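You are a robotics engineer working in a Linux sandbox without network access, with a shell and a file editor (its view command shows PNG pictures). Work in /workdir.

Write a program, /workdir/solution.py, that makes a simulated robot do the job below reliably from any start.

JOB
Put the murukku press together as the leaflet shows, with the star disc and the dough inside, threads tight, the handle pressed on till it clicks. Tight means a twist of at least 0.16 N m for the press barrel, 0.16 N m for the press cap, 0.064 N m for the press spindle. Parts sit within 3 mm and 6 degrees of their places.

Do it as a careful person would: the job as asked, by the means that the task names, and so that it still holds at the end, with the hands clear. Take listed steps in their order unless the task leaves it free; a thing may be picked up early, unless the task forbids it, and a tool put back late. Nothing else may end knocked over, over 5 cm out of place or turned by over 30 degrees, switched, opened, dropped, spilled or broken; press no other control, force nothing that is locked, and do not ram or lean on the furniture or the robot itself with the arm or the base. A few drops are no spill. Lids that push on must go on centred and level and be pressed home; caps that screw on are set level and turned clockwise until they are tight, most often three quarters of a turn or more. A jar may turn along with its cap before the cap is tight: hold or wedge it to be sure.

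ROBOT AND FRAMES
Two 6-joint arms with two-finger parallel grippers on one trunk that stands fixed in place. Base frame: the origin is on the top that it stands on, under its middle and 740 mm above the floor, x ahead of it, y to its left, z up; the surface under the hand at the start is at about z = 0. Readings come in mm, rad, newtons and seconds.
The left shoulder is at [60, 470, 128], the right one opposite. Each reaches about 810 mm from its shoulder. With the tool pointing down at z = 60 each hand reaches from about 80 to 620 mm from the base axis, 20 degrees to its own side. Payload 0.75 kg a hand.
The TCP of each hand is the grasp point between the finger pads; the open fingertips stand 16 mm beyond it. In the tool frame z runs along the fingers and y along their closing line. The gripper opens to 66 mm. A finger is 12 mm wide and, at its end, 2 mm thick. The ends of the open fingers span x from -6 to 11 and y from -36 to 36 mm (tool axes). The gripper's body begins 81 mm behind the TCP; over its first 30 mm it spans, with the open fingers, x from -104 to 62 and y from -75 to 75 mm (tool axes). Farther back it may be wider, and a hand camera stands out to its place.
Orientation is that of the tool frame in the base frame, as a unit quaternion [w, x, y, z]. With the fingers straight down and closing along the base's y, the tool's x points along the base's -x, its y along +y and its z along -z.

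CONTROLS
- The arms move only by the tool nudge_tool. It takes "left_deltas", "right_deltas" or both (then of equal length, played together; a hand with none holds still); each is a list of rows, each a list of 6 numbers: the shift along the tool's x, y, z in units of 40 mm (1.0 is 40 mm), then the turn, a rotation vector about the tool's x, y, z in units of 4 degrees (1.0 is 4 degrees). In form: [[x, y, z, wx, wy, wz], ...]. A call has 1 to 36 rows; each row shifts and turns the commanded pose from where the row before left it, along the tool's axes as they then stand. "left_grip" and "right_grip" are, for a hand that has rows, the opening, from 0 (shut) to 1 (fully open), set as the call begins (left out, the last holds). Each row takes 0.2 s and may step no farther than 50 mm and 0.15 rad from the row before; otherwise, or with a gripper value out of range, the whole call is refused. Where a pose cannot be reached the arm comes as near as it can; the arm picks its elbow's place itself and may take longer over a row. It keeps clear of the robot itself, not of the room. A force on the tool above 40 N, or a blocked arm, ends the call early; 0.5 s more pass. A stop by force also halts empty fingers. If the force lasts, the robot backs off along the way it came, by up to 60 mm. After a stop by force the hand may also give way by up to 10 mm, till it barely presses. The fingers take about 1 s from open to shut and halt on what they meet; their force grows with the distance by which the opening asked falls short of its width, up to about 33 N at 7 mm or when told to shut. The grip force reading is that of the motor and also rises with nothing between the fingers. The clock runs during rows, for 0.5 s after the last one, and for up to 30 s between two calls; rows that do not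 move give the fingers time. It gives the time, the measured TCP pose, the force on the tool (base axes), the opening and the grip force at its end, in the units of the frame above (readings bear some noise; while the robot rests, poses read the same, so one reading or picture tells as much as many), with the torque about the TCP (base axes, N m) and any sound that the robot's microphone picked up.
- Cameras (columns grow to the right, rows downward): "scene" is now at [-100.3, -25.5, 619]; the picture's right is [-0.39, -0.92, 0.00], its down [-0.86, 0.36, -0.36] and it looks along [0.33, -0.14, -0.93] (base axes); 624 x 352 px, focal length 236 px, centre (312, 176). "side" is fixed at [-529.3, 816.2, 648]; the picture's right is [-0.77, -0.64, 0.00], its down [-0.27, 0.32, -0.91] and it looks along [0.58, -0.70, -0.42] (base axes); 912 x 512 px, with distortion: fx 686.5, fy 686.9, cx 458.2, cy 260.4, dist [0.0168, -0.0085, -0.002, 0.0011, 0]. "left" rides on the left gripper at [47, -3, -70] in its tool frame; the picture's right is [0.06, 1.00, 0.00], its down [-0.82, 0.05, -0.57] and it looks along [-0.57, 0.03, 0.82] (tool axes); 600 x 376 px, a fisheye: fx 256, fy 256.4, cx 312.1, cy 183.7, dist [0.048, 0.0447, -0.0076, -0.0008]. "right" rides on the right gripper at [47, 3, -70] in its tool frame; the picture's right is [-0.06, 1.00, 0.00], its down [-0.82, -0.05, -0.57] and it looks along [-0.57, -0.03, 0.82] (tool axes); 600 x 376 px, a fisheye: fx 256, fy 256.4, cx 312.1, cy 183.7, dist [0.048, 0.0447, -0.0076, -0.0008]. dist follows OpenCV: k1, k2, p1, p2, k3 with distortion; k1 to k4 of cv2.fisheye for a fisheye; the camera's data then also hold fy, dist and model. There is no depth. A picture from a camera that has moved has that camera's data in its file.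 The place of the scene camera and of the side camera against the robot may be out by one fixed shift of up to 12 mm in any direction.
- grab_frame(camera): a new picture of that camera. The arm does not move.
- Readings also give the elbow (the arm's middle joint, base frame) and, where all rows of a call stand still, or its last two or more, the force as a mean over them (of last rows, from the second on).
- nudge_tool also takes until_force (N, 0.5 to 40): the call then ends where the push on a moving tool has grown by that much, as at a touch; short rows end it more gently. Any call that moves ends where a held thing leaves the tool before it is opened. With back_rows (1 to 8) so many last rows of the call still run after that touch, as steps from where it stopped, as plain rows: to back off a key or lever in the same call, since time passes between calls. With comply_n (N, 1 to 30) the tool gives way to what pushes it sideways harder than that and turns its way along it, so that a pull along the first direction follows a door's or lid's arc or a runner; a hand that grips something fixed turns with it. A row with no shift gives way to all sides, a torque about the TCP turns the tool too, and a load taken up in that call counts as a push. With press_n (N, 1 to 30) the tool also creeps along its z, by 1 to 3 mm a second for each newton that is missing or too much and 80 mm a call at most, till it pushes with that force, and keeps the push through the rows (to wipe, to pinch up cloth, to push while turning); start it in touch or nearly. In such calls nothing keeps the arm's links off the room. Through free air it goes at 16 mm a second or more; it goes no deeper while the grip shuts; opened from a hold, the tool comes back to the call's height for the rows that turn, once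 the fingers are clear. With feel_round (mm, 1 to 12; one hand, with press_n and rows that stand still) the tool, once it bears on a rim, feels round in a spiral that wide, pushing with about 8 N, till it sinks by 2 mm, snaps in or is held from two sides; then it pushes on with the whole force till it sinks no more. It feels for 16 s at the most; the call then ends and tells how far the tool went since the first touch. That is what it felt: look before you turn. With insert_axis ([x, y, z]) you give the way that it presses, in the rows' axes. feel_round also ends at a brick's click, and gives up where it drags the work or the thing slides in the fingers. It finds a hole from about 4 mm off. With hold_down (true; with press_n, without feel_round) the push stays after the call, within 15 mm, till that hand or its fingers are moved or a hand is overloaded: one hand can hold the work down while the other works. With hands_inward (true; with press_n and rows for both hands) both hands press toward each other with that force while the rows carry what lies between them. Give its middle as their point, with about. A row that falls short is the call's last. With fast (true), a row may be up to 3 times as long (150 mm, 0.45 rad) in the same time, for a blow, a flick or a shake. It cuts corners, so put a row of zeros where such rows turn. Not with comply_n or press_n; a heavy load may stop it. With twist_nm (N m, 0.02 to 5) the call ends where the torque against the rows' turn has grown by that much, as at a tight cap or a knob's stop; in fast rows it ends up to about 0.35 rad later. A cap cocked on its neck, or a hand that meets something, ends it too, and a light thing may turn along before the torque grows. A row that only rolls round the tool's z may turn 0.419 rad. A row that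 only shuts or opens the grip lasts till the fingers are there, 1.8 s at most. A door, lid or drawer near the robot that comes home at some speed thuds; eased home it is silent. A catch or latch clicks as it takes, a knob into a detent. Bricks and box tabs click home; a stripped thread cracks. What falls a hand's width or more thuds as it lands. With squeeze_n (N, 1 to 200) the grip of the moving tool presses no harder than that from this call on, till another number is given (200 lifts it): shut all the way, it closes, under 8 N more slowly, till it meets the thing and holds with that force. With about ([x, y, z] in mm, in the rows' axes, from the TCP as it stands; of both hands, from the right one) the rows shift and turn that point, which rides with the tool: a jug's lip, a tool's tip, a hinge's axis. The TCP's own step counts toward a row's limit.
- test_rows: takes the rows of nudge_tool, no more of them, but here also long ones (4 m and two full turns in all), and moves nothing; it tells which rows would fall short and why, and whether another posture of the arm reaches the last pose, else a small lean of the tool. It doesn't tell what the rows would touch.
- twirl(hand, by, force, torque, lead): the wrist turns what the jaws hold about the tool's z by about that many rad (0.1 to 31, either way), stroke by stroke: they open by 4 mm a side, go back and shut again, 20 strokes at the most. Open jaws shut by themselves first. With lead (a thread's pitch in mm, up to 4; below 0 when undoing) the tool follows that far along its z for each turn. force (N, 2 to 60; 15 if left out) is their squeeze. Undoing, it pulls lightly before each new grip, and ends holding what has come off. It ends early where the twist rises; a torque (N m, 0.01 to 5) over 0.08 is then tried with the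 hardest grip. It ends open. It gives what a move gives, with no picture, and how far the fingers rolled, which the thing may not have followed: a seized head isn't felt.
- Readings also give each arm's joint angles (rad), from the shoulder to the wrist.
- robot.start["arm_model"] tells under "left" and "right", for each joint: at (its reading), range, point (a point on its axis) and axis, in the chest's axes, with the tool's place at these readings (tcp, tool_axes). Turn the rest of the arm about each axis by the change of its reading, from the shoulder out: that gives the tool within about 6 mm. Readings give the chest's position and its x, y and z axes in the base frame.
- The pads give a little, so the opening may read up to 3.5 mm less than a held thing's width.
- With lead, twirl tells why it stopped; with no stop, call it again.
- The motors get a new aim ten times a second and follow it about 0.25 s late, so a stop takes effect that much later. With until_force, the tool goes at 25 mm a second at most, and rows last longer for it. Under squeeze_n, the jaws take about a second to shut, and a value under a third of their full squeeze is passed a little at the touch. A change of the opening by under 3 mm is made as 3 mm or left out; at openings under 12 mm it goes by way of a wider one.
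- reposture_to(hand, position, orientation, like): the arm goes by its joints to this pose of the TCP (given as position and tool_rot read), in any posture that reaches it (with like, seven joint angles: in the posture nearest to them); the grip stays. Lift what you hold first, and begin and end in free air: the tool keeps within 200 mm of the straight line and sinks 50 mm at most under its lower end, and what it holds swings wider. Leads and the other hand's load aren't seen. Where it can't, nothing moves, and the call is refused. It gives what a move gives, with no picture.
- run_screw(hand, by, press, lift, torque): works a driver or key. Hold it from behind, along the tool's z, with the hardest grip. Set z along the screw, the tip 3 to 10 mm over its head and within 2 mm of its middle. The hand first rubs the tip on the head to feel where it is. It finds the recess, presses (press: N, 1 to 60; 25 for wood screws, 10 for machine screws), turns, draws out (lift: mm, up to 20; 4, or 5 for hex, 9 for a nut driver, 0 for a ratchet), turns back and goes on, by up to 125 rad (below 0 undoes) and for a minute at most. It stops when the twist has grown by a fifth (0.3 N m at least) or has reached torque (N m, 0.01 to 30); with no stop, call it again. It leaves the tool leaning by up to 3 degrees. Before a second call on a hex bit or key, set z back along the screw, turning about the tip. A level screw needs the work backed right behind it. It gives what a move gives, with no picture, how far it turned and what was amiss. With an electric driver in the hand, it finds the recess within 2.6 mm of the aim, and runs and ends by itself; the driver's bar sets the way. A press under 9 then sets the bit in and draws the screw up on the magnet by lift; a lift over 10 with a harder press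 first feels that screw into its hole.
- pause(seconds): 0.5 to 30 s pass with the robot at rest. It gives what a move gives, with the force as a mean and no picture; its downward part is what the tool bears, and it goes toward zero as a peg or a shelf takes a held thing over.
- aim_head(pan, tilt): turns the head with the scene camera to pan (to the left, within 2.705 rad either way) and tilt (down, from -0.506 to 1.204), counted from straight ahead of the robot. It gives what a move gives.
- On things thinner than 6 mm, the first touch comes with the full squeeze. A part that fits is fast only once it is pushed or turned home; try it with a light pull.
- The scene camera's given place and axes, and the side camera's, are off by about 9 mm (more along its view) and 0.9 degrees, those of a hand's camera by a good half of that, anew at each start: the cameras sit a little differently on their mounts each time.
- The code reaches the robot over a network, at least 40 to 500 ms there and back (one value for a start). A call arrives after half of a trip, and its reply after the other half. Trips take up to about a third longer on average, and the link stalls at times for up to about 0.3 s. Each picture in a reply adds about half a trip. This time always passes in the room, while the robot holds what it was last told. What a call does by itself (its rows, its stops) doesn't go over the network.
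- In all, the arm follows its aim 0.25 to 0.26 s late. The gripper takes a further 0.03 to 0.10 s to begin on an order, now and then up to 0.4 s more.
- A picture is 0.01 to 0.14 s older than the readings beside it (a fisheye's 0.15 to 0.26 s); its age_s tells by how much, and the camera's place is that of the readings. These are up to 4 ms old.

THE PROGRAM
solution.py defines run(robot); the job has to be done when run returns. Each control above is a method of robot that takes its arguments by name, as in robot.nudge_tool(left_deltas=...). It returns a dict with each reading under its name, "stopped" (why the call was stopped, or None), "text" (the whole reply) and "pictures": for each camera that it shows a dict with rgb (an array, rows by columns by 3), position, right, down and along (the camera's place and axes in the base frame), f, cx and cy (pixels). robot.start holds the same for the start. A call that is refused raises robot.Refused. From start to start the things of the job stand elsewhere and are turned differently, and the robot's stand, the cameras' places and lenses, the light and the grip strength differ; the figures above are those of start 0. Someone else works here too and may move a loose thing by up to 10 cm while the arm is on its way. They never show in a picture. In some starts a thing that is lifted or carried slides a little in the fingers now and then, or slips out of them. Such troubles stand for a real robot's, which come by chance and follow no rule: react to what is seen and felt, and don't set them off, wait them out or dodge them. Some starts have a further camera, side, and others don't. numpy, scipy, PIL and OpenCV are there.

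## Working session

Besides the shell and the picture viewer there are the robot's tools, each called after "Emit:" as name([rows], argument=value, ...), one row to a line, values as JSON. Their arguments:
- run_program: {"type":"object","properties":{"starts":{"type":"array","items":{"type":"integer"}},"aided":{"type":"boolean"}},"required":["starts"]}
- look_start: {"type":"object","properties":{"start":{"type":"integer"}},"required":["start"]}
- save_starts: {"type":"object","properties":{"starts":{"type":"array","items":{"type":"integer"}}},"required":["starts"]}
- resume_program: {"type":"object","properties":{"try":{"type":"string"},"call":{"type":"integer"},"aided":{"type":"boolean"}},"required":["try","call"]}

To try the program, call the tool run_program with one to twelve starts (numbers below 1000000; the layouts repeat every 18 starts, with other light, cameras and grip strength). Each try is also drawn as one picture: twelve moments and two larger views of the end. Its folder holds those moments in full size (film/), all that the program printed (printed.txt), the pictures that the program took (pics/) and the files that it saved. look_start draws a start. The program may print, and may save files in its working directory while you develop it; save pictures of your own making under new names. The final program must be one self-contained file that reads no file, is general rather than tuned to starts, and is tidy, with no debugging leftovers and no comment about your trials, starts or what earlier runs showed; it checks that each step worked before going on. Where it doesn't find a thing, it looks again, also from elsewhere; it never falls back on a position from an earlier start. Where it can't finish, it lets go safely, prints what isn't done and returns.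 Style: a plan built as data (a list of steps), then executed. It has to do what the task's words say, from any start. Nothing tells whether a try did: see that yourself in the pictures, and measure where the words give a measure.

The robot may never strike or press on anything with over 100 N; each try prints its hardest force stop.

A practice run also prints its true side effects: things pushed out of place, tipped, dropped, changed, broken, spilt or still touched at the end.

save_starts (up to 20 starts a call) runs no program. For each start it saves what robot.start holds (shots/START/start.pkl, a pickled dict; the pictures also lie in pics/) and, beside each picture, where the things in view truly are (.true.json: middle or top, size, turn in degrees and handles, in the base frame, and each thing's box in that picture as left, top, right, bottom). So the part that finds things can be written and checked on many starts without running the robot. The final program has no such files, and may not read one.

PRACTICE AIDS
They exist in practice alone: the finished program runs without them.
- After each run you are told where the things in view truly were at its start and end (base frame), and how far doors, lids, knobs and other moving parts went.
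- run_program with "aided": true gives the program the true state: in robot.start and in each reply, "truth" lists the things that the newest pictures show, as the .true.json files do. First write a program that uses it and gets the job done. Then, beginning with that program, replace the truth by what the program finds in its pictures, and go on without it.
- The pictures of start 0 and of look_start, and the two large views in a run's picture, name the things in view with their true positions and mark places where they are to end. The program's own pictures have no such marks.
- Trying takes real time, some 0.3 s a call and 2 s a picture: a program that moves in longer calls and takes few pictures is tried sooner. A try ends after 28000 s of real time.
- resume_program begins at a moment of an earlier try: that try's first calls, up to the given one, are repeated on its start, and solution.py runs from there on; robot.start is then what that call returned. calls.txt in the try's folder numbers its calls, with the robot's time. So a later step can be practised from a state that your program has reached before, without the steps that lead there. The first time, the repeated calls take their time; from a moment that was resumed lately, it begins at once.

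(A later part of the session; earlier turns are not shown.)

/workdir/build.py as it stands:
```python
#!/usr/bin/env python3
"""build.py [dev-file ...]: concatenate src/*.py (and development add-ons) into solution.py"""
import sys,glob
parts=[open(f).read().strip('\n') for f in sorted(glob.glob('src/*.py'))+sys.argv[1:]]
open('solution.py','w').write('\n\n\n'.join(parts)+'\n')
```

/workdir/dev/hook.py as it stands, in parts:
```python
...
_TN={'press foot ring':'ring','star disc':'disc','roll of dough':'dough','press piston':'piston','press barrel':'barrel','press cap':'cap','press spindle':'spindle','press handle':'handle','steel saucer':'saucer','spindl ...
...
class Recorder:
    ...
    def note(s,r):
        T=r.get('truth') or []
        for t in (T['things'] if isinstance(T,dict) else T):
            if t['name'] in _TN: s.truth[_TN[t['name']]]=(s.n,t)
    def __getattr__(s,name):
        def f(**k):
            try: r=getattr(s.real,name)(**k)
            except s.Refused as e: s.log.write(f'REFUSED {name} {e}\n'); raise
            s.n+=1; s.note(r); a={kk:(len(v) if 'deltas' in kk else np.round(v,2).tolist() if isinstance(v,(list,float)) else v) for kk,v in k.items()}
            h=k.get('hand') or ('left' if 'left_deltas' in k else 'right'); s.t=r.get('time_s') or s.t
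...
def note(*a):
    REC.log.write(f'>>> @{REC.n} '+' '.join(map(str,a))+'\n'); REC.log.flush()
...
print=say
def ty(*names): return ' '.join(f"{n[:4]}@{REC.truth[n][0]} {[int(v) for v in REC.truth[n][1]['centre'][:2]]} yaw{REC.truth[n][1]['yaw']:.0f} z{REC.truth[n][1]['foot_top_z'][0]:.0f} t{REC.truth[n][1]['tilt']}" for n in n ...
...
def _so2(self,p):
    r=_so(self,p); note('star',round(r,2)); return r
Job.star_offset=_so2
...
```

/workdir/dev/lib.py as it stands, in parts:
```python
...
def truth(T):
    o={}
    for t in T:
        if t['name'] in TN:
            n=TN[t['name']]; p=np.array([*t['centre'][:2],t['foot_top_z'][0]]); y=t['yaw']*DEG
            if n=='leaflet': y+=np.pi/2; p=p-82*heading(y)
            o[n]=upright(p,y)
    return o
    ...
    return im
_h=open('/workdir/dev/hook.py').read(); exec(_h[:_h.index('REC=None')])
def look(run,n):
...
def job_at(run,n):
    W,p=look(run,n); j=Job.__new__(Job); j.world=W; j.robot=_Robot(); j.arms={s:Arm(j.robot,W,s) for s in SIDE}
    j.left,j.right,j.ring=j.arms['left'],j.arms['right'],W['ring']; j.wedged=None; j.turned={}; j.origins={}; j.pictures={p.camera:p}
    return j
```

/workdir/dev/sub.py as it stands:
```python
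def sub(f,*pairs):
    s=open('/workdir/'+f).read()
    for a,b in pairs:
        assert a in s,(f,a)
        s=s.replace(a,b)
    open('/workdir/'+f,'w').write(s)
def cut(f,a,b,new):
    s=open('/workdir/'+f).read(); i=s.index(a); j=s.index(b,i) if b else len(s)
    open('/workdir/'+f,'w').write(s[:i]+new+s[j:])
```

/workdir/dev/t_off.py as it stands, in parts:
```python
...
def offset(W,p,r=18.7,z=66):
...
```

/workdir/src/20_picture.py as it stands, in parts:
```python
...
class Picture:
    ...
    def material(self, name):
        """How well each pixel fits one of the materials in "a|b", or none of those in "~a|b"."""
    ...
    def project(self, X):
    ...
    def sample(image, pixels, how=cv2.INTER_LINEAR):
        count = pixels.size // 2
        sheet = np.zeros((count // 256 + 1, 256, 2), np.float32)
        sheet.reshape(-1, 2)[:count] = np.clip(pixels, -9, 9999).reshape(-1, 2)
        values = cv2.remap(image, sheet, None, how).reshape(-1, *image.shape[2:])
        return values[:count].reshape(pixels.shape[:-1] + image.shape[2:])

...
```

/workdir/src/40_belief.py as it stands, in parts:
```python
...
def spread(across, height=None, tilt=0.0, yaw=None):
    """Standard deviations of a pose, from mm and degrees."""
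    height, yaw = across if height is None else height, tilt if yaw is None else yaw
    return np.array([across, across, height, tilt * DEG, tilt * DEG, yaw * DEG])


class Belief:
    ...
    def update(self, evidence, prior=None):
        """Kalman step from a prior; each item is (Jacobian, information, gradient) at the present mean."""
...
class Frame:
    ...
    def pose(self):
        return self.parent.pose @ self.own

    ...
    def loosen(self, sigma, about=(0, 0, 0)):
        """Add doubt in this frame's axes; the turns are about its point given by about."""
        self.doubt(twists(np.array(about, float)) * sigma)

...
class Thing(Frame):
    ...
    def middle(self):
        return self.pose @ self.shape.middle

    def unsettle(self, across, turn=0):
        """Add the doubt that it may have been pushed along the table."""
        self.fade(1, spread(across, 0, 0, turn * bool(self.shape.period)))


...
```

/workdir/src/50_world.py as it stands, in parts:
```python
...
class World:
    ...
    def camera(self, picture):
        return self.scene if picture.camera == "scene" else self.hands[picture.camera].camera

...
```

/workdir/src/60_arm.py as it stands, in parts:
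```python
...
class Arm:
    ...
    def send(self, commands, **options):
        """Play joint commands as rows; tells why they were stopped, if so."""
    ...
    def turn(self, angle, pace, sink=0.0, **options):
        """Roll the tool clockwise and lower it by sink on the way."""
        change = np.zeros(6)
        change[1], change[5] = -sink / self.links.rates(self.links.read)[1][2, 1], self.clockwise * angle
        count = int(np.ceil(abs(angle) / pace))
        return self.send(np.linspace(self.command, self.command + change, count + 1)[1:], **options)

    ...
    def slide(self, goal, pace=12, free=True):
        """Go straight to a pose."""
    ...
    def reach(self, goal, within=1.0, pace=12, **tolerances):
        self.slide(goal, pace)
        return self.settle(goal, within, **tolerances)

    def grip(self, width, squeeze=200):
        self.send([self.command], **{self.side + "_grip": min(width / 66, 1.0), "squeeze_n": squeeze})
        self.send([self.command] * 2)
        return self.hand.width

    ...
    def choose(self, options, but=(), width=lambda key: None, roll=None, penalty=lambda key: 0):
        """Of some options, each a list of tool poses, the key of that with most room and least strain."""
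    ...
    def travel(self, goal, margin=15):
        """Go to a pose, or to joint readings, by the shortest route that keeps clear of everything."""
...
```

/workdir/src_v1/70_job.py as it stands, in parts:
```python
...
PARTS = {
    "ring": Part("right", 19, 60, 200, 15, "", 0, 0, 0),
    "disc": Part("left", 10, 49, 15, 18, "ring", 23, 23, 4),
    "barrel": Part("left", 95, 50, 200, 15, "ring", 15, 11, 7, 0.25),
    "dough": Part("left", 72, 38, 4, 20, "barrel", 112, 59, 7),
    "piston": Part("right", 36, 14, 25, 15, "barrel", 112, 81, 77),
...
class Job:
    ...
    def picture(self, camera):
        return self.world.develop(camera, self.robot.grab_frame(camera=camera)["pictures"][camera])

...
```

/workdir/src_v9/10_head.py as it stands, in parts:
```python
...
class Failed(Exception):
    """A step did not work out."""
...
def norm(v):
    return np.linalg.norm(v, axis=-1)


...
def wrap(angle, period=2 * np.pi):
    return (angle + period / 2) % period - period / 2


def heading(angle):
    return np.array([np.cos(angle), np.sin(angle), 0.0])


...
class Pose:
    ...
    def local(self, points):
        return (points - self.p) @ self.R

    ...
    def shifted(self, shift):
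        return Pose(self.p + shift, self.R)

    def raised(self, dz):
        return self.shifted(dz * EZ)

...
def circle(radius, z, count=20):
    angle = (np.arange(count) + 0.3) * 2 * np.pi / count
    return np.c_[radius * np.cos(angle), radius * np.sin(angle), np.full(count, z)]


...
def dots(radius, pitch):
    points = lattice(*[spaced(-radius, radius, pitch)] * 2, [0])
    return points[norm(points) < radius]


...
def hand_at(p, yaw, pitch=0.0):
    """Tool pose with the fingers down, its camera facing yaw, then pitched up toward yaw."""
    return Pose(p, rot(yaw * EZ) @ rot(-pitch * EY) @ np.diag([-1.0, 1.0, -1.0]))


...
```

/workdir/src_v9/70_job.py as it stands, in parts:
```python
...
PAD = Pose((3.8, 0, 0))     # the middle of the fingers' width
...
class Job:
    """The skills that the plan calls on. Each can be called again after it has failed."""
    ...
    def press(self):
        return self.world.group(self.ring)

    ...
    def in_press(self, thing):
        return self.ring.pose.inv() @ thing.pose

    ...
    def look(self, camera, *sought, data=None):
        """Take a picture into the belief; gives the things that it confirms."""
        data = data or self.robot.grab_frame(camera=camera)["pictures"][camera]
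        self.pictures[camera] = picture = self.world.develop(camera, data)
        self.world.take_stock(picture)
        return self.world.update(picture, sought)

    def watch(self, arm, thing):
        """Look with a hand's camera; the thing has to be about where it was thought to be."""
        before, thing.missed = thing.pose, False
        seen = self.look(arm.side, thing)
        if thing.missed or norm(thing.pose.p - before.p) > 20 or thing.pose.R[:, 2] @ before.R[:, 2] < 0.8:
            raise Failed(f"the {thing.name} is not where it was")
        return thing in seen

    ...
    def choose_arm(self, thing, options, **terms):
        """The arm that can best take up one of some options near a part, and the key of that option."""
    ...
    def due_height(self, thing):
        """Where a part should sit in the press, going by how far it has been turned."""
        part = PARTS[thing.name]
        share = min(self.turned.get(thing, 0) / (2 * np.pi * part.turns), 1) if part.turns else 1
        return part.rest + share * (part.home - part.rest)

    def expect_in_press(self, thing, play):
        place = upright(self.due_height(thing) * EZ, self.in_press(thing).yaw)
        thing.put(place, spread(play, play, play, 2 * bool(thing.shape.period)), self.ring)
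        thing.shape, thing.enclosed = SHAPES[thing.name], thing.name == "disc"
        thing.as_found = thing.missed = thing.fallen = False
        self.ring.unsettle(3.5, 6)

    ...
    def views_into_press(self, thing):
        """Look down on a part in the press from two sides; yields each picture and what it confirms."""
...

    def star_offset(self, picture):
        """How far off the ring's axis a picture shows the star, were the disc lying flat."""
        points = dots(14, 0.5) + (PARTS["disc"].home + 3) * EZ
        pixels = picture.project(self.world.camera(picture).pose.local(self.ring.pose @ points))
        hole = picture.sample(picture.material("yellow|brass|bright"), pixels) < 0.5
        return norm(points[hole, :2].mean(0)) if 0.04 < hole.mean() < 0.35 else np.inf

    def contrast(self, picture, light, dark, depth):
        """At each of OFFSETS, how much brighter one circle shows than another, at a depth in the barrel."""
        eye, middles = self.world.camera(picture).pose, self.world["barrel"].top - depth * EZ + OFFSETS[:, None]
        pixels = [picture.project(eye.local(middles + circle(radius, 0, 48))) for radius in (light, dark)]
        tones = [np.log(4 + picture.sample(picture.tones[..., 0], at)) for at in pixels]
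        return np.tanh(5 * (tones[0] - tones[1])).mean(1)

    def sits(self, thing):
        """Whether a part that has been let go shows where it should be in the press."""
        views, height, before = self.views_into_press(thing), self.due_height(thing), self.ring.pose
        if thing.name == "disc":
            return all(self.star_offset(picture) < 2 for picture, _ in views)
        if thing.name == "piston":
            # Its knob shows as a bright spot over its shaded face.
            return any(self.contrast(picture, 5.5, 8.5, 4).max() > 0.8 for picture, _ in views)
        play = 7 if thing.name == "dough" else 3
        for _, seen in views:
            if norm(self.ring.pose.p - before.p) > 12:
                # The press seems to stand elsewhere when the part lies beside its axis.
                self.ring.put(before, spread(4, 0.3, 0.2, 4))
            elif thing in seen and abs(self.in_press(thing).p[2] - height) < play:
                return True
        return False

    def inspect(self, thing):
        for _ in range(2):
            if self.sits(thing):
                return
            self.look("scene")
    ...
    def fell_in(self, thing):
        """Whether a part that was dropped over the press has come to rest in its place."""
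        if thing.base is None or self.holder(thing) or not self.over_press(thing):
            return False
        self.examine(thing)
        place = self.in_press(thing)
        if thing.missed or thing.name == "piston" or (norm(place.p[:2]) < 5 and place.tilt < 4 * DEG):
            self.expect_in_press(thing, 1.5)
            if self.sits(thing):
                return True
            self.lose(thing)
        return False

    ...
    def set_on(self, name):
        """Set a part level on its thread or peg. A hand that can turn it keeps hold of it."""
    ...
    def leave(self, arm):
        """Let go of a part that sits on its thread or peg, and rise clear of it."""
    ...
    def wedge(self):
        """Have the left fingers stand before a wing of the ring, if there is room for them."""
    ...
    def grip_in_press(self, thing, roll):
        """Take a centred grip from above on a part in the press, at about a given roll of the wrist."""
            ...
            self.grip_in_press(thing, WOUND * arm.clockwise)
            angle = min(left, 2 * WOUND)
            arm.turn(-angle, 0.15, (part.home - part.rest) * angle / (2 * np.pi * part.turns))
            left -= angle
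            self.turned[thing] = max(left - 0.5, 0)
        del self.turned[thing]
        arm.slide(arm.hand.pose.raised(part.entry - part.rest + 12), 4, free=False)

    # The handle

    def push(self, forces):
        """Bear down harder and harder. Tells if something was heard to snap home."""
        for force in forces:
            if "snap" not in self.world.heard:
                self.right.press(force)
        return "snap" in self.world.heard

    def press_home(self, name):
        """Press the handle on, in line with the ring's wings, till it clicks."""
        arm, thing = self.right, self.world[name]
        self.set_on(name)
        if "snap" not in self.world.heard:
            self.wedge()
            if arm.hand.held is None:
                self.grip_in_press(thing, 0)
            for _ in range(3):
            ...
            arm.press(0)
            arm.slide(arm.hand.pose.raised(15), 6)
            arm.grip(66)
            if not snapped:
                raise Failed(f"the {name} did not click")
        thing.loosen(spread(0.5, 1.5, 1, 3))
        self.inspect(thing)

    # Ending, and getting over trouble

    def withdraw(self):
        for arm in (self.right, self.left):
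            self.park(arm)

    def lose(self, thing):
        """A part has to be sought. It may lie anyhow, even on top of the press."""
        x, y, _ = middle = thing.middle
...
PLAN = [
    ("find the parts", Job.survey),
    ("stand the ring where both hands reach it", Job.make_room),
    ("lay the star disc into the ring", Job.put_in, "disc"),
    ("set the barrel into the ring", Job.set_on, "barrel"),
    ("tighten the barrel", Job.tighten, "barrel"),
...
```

View /workdir/v/a.png

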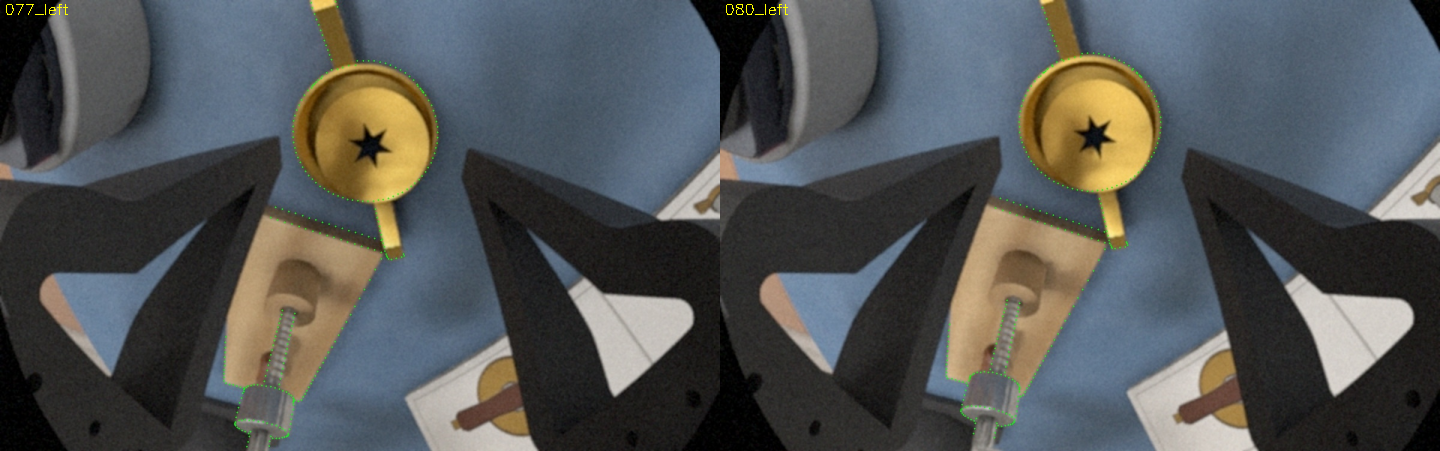

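```bash
cd /workdir && python3 - <<'E'
import sys; sys.path.insert(0,'dev')
from sub import *
cut('src/70_job.py','    def star_offset(self, picture):','    def contrast(self','''    def star_offset(self, picture):
        """Where, off the ring's axis, a picture shows the disc's star; infinitely far if it does not."""
        eye, offsets, metal = self.world.camera(picture).pose, dots(20, 0.5), picture.material("yellow|brass|bright")
        middles = self.ring.pose.p + (PARTS["disc"].home + 3) * EZ + offsets[:, None]
        inner, outer = (picture.sample(metal, picture.project(eye.local(middles + points))).mean(1)
                        for points in (dots(7, 1), circle(12, 0, 36)))
        merit = (1 - inner) * outer ** 4
        return offsets[merit.argmax()] if merit.max() > 0.2 else np.full(3, np.inf)

    def ease_in(self, offset):
        """Bear on the raised side of the disc, which has caught on the ring's rim, and draw it to the middle."""
        def goal(facing, radius, height):
            way = np.arctan2(offset[1], offset[0])
            return hand_at(self.ring.pose.p + radius * heading(way) + (height + 16) * EZ, way + facing) @ PAD.inv()

        options = {facing: [goal(facing, 19, 8), goal(facing, 19, 55)] for facing in (np.pi / 2, -np.pi / 2)}
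        arm, facing = self.choose_arm(self.world["disc"], options, but=self.press, width=lambda _: 0)
        arm.travel(goal(facing, 19, 55))
        self.watch(arm, self.ring)
        arm.grip(0, 10)
        arm.reach(goal(facing, 19, 24), pace=6)
        self.ring.unsettle(3, 3)
        for radius, height in ((19, 8), (13 - norm(offset), 3), (13 - norm(offset), 40)):
            arm.slide(goal(facing, radius, height), 3, free=False)
        arm.grip(66)

    def lies_flat(self, disc):
        """Whether the disc lies flat in the ring, if need be after easing it in."""
        for tries_left in (3, 2, 1, 0):
            offsets = np.array([self.star_offset(picture) for picture, _ in self.views_into_press(disc)])
            if not (tries_left and 2 < norm(offsets).max() < np.inf):
                return norm(offsets).max() <= 2
            self.ease_in(offsets.mean(0))

''')
sub('src/70_job.py',
('''        views, height, before = self.views_into_press(thing), self.due_height(thing), self.ring.pose
        if thing.name == "disc":
            return all(self.star_offset(picture) < 2 for picture, _ in views)
''','''        if thing.name == "disc":
            return self.lies_flat(thing)
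        views, height, before = self.views_into_press(thing), self.due_height(thing), self.ring.pose
'''),
('''        if thing.missed or thing.name == "piston" or (norm''','''        if thing.missed or thing.name in ("disc", "piston") or (norm'''),
('''spread(play, play, play, 2 * bool(thing.shape.period)), self.ring)''','''spread(play, play, play, 20 * bool(thing.shape.period)), self.ring)'''))
cut('src/70_job.py','    def press_home(self, name):','    # Ending, and','''    def skew(self, thing):
        return wrap(self.in_press(thing).yaw, np.pi)

    def push_gripped(self, thing):
        """Turn the handle in line with the ring's wings, and push it as hard as the grip holds it."""
        arm = self.right
        self.wedge()
        if arm.hand.held is None:
            self.grip_in_press(thing, 0)
        for _ in range(3):
            self.look("left")
            skew = self.skew(thing)
            if abs(skew) < 2 * DEG or "snap" in self.world.heard:
                break
            arm.turn(skew, max(abs(skew) / 8, 0.02))
            self.look("right")
        self.push((7, 10, 13))

    def push_with_tips(self, thing):
        """Push the handle from above with the shut fingertips."""
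        def goal(rise, yaw):
            return hand_at(thing.top + (16 + rise) * EZ, thing.pose.yaw + yaw) @ PAD.inv()

        arm = self.right
        yaw = arm.choose({yaw: [goal(12, yaw)] for yaw in (np.pi / 2, -np.pi / 2)}, self.press, lambda _: 0)
        arm.slide(Pose(goal(12, yaw).p, arm.hand.pose.R))
        arm.travel(goal(12, yaw))
        self.watch(arm, thing)
        if abs(self.skew(thing)) > 5 * DEG:
            raise Failed(f"the {thing.name} has turned out of line")
        arm.grip(0)
        arm.reach(goal(4, yaw), pace=5)
        arm.slide(goal(-1, yaw), 3, free=False)
        self.push((5, 10, 15, 19, 23, 27, 31, 35))
        arm.press(0)
        arm.slide(arm.hand.pose.raised(15), 6)
        arm.grip(66)

    def press_home(self, name):
        """Press the handle on till it clicks."""
        thing = self.world[name]
        self.set_on(name)
        if "snap" not in self.world.heard:
            self.push_gripped(thing)
        if self.right.hand.held:
            self.leave(self.right)
        if "snap" not in self.world.heard:
            self.push_with_tips(thing)
        if "snap" not in self.world.heard:
            raise Failed(f"the {name} did not click")
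        thing.loosen(spread(0.5, 1.5, 1, 3))
        self.inspect(thing)

''')
sub('src/70_job.py',
('''        """Bear down harder and harder. Tells if something was heard to snap home."""
        for force in forces:
            if "snap" not in self.world.heard:
                self.right.press(force)
        return "snap" in self.world.heard
''','''        """Bear down harder and harder, till something is heard to snap home."""
        for force in forces:
            if not self.clicked:
                self.right.press(force)
'''),
('"snap" not in self.world.heard','not self.clicked'),('or "snap" in self.world.heard','or self.clicked'),
('''    # The handle

''','''    # The handle

    @property
    def clicked(self):
        return "snap" in self.world.heard

'''))
sub('dev/hook.py',("note('star',round(r,2))","note('star',r[:2],ty('disc','ring'))"),
("""            if t['name'] in _TN: s.truth[_TN[t['name']]]=(s.n,t)
""","""            if t['name'] in _TN: s.truth[_TN[t['name']]]=(s.n,t)
        if all(k in s.truth and s.truth[k][0]==s.n for k in ('dough','ring')):
            d=(np.array(s.truth['dough'][1]['centre'])-s.truth['ring'][1]['centre'])[:2]
            if norm(d)<8 and s.truth['dough'][1]['centre'][2]<46: s.log.write(f"DD {s.n} {d[0]:.0f},{d[1]:.0f}\\n")
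"""))
E
cat > /tmp/s.py <<'E'
exec(open('/workdir/dev/lib.py').read())
import re
o=[]
for f in sorted(glob.glob('runs/04[2-9]*/calls.log')+glob.glob('runs/052*/calls.log')):
    for l in open(f):
        if m:=re.match(r'>>> @(\d+) star (\S+)',l):
            try: j=job_at(f.split('/')[1],m[1])
            except Exception as e: continue
            p=list(j.pictures.values())[0]; j.world.update(p,[j.ring]); r=j.star_offset(p); o.append((float(m[2]),norm(r)))
o=np.array(o); print(len(o)); print(o[o.max(1)>1.2].T); print(np.percentile(o[o[:,0]<2],[50,90,100],axis=0))
E
python3 /tmp/s.py; cat dev/d3c.py
```

```text
63
[[0.8 1.3 1.1 0.9 1.2 1.4 1.5 1.3 1.4 1.4 0.9 0.7 1.2 1.  1.4 1.5 7.1 6.7 6.1 1.3 1.2 1.5 1.5 1.3]
 [1.6 1.6 1.4 1.6 1.6 2.1 1.8 1.1 1.8 1.6 1.5 1.8 1.6 1.6 2.  2.  6.3 6.  6.5 1.6 2.1 1.5 1.6 1.6]]
[[0.8 1. ]
 [1.4 1.8]
 [1.5 2.1]]
# practice only: let chosen parts go just over the press, off its axis, to exercise the recovery
DROP3={'piston':[(7,13),(16,24),(7,13),(0,2)],'dough':[(14,22)]}
ATTEMPTS=16
_bring3=Job.bring
def _bring4(self,arm,thing):
    goal=_bring3(self,arm,thing)
    if not DROP3.get(thing.name): return goal
    rng=np.random.default_rng(int(abs(arm.links.read[0])*1e6)); d=rng.uniform(*DROP3[thing.name].pop(0)); a=rng.uniform(0,7); h=rng.uniform(3,14)
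    arm.slide(goal(PARTS[thing.name].entry+h)); arm.reach(goal(PARTS[thing.name].entry+h).shifted(d*heading(a)),2)
    arm.hand.held=None; arm.send([arm.command]*4,**{arm.side+'_grip':1.0}); arm.hand.held,arm.hand.held_width=thing,np.inf
    self.robot.grab_frame(camera='scene')
    raise Failed(f'TEST DROP {thing.name} d={d:.0f} h={h:.0f} -> {ty(thing.name,"ring")}')
Job.bring=_bring4
del PLAN[8:-1]
```

```bash
cd /workdir && python3 - <<'E'
import sys; sys.path.insert(0,'dev')
from sub import *
cut('src/70_job.py','    def star_offset(self, picture):','    def ease_in(self','''    def star_offset(self, picture):
        """Where, off the ring's axis, a picture shows the disc's star; infinitely far if it does not."""
        def metal(offsets):
            points = self.world.camera(picture).pose.local(self.ring.pose.p + (PARTS["disc"].home + 3) * EZ + offsets)
            return picture.sample(picture.material("yellow|brass|bright"), picture.project(points))

        middles = dots(20, 1)[:, None]
        merit = (1 - metal(middles + dots(7, 1)).mean(1)) * metal(middles + circle(12, 0, 36)).mean(1) ** 4
        around = middles[merit.argmax()] + dots(12, 0.5)
        return around[metal(around) < 0.5].mean(0) if merit.max() > 0.25 else np.full(3, np.inf)

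''')
E
python3 /tmp/s.py; cat > dev/d3d.py <<'E'
# practice only: let chosen parts go just over the press, off its axis, to exercise the recovery
DROP3={'disc':[(3,18)]}
_bring3=Job.bring
def _bring4(self,arm,thing):
    goal=_bring3(self,arm,thing)
    if not DROP3.get(thing.name): return goal
    rng=np.random.default_rng(int(abs(arm.links.read[0])*1e6)); d=rng.uniform(*DROP3[thing.name].pop(0)); a=rng.uniform(0,7); h=rng.uniform(0,8)
    arm.slide(goal(PARTS[thing.name].entry+h)); arm.reach(goal(PARTS[thing.name].entry+h).shifted(d*heading(a)),2)
    arm.hand.held=None; arm.send([arm.command]*4,**{arm.side+'_grip':1.0}); arm.hand.held,arm.hand.held_width=thing,np.inf
    self.robot.grab_frame(camera='scene')
    raise Failed(f'TEST DROP {thing.name} d={d:.0f} h={h:.0f} -> {ty(thing.name,"ring")}')
Job.bring=_bring4
del PLAN[3:-1]
E
./build.py dev/hook.py dev/d3d.py && python3 -c "import solution"
```

```text
63
[[1.3 1.2 1.4 1.5 1.3 1.4 1.4 1.4 1.5 7.1 6.7 6.1 1.2 1.3 1.2 1.5 1.5 1.3]
 [1.3 1.3 1.5 1.6 1.4 1.5 1.4 1.4 1.5 7.2 6.7 6.1 1.3 1.3 1.2 1.4 1.5 1.3]]
[[0.8 0.8]
 [1.4 1.4]
 [1.5 1.6]]
```

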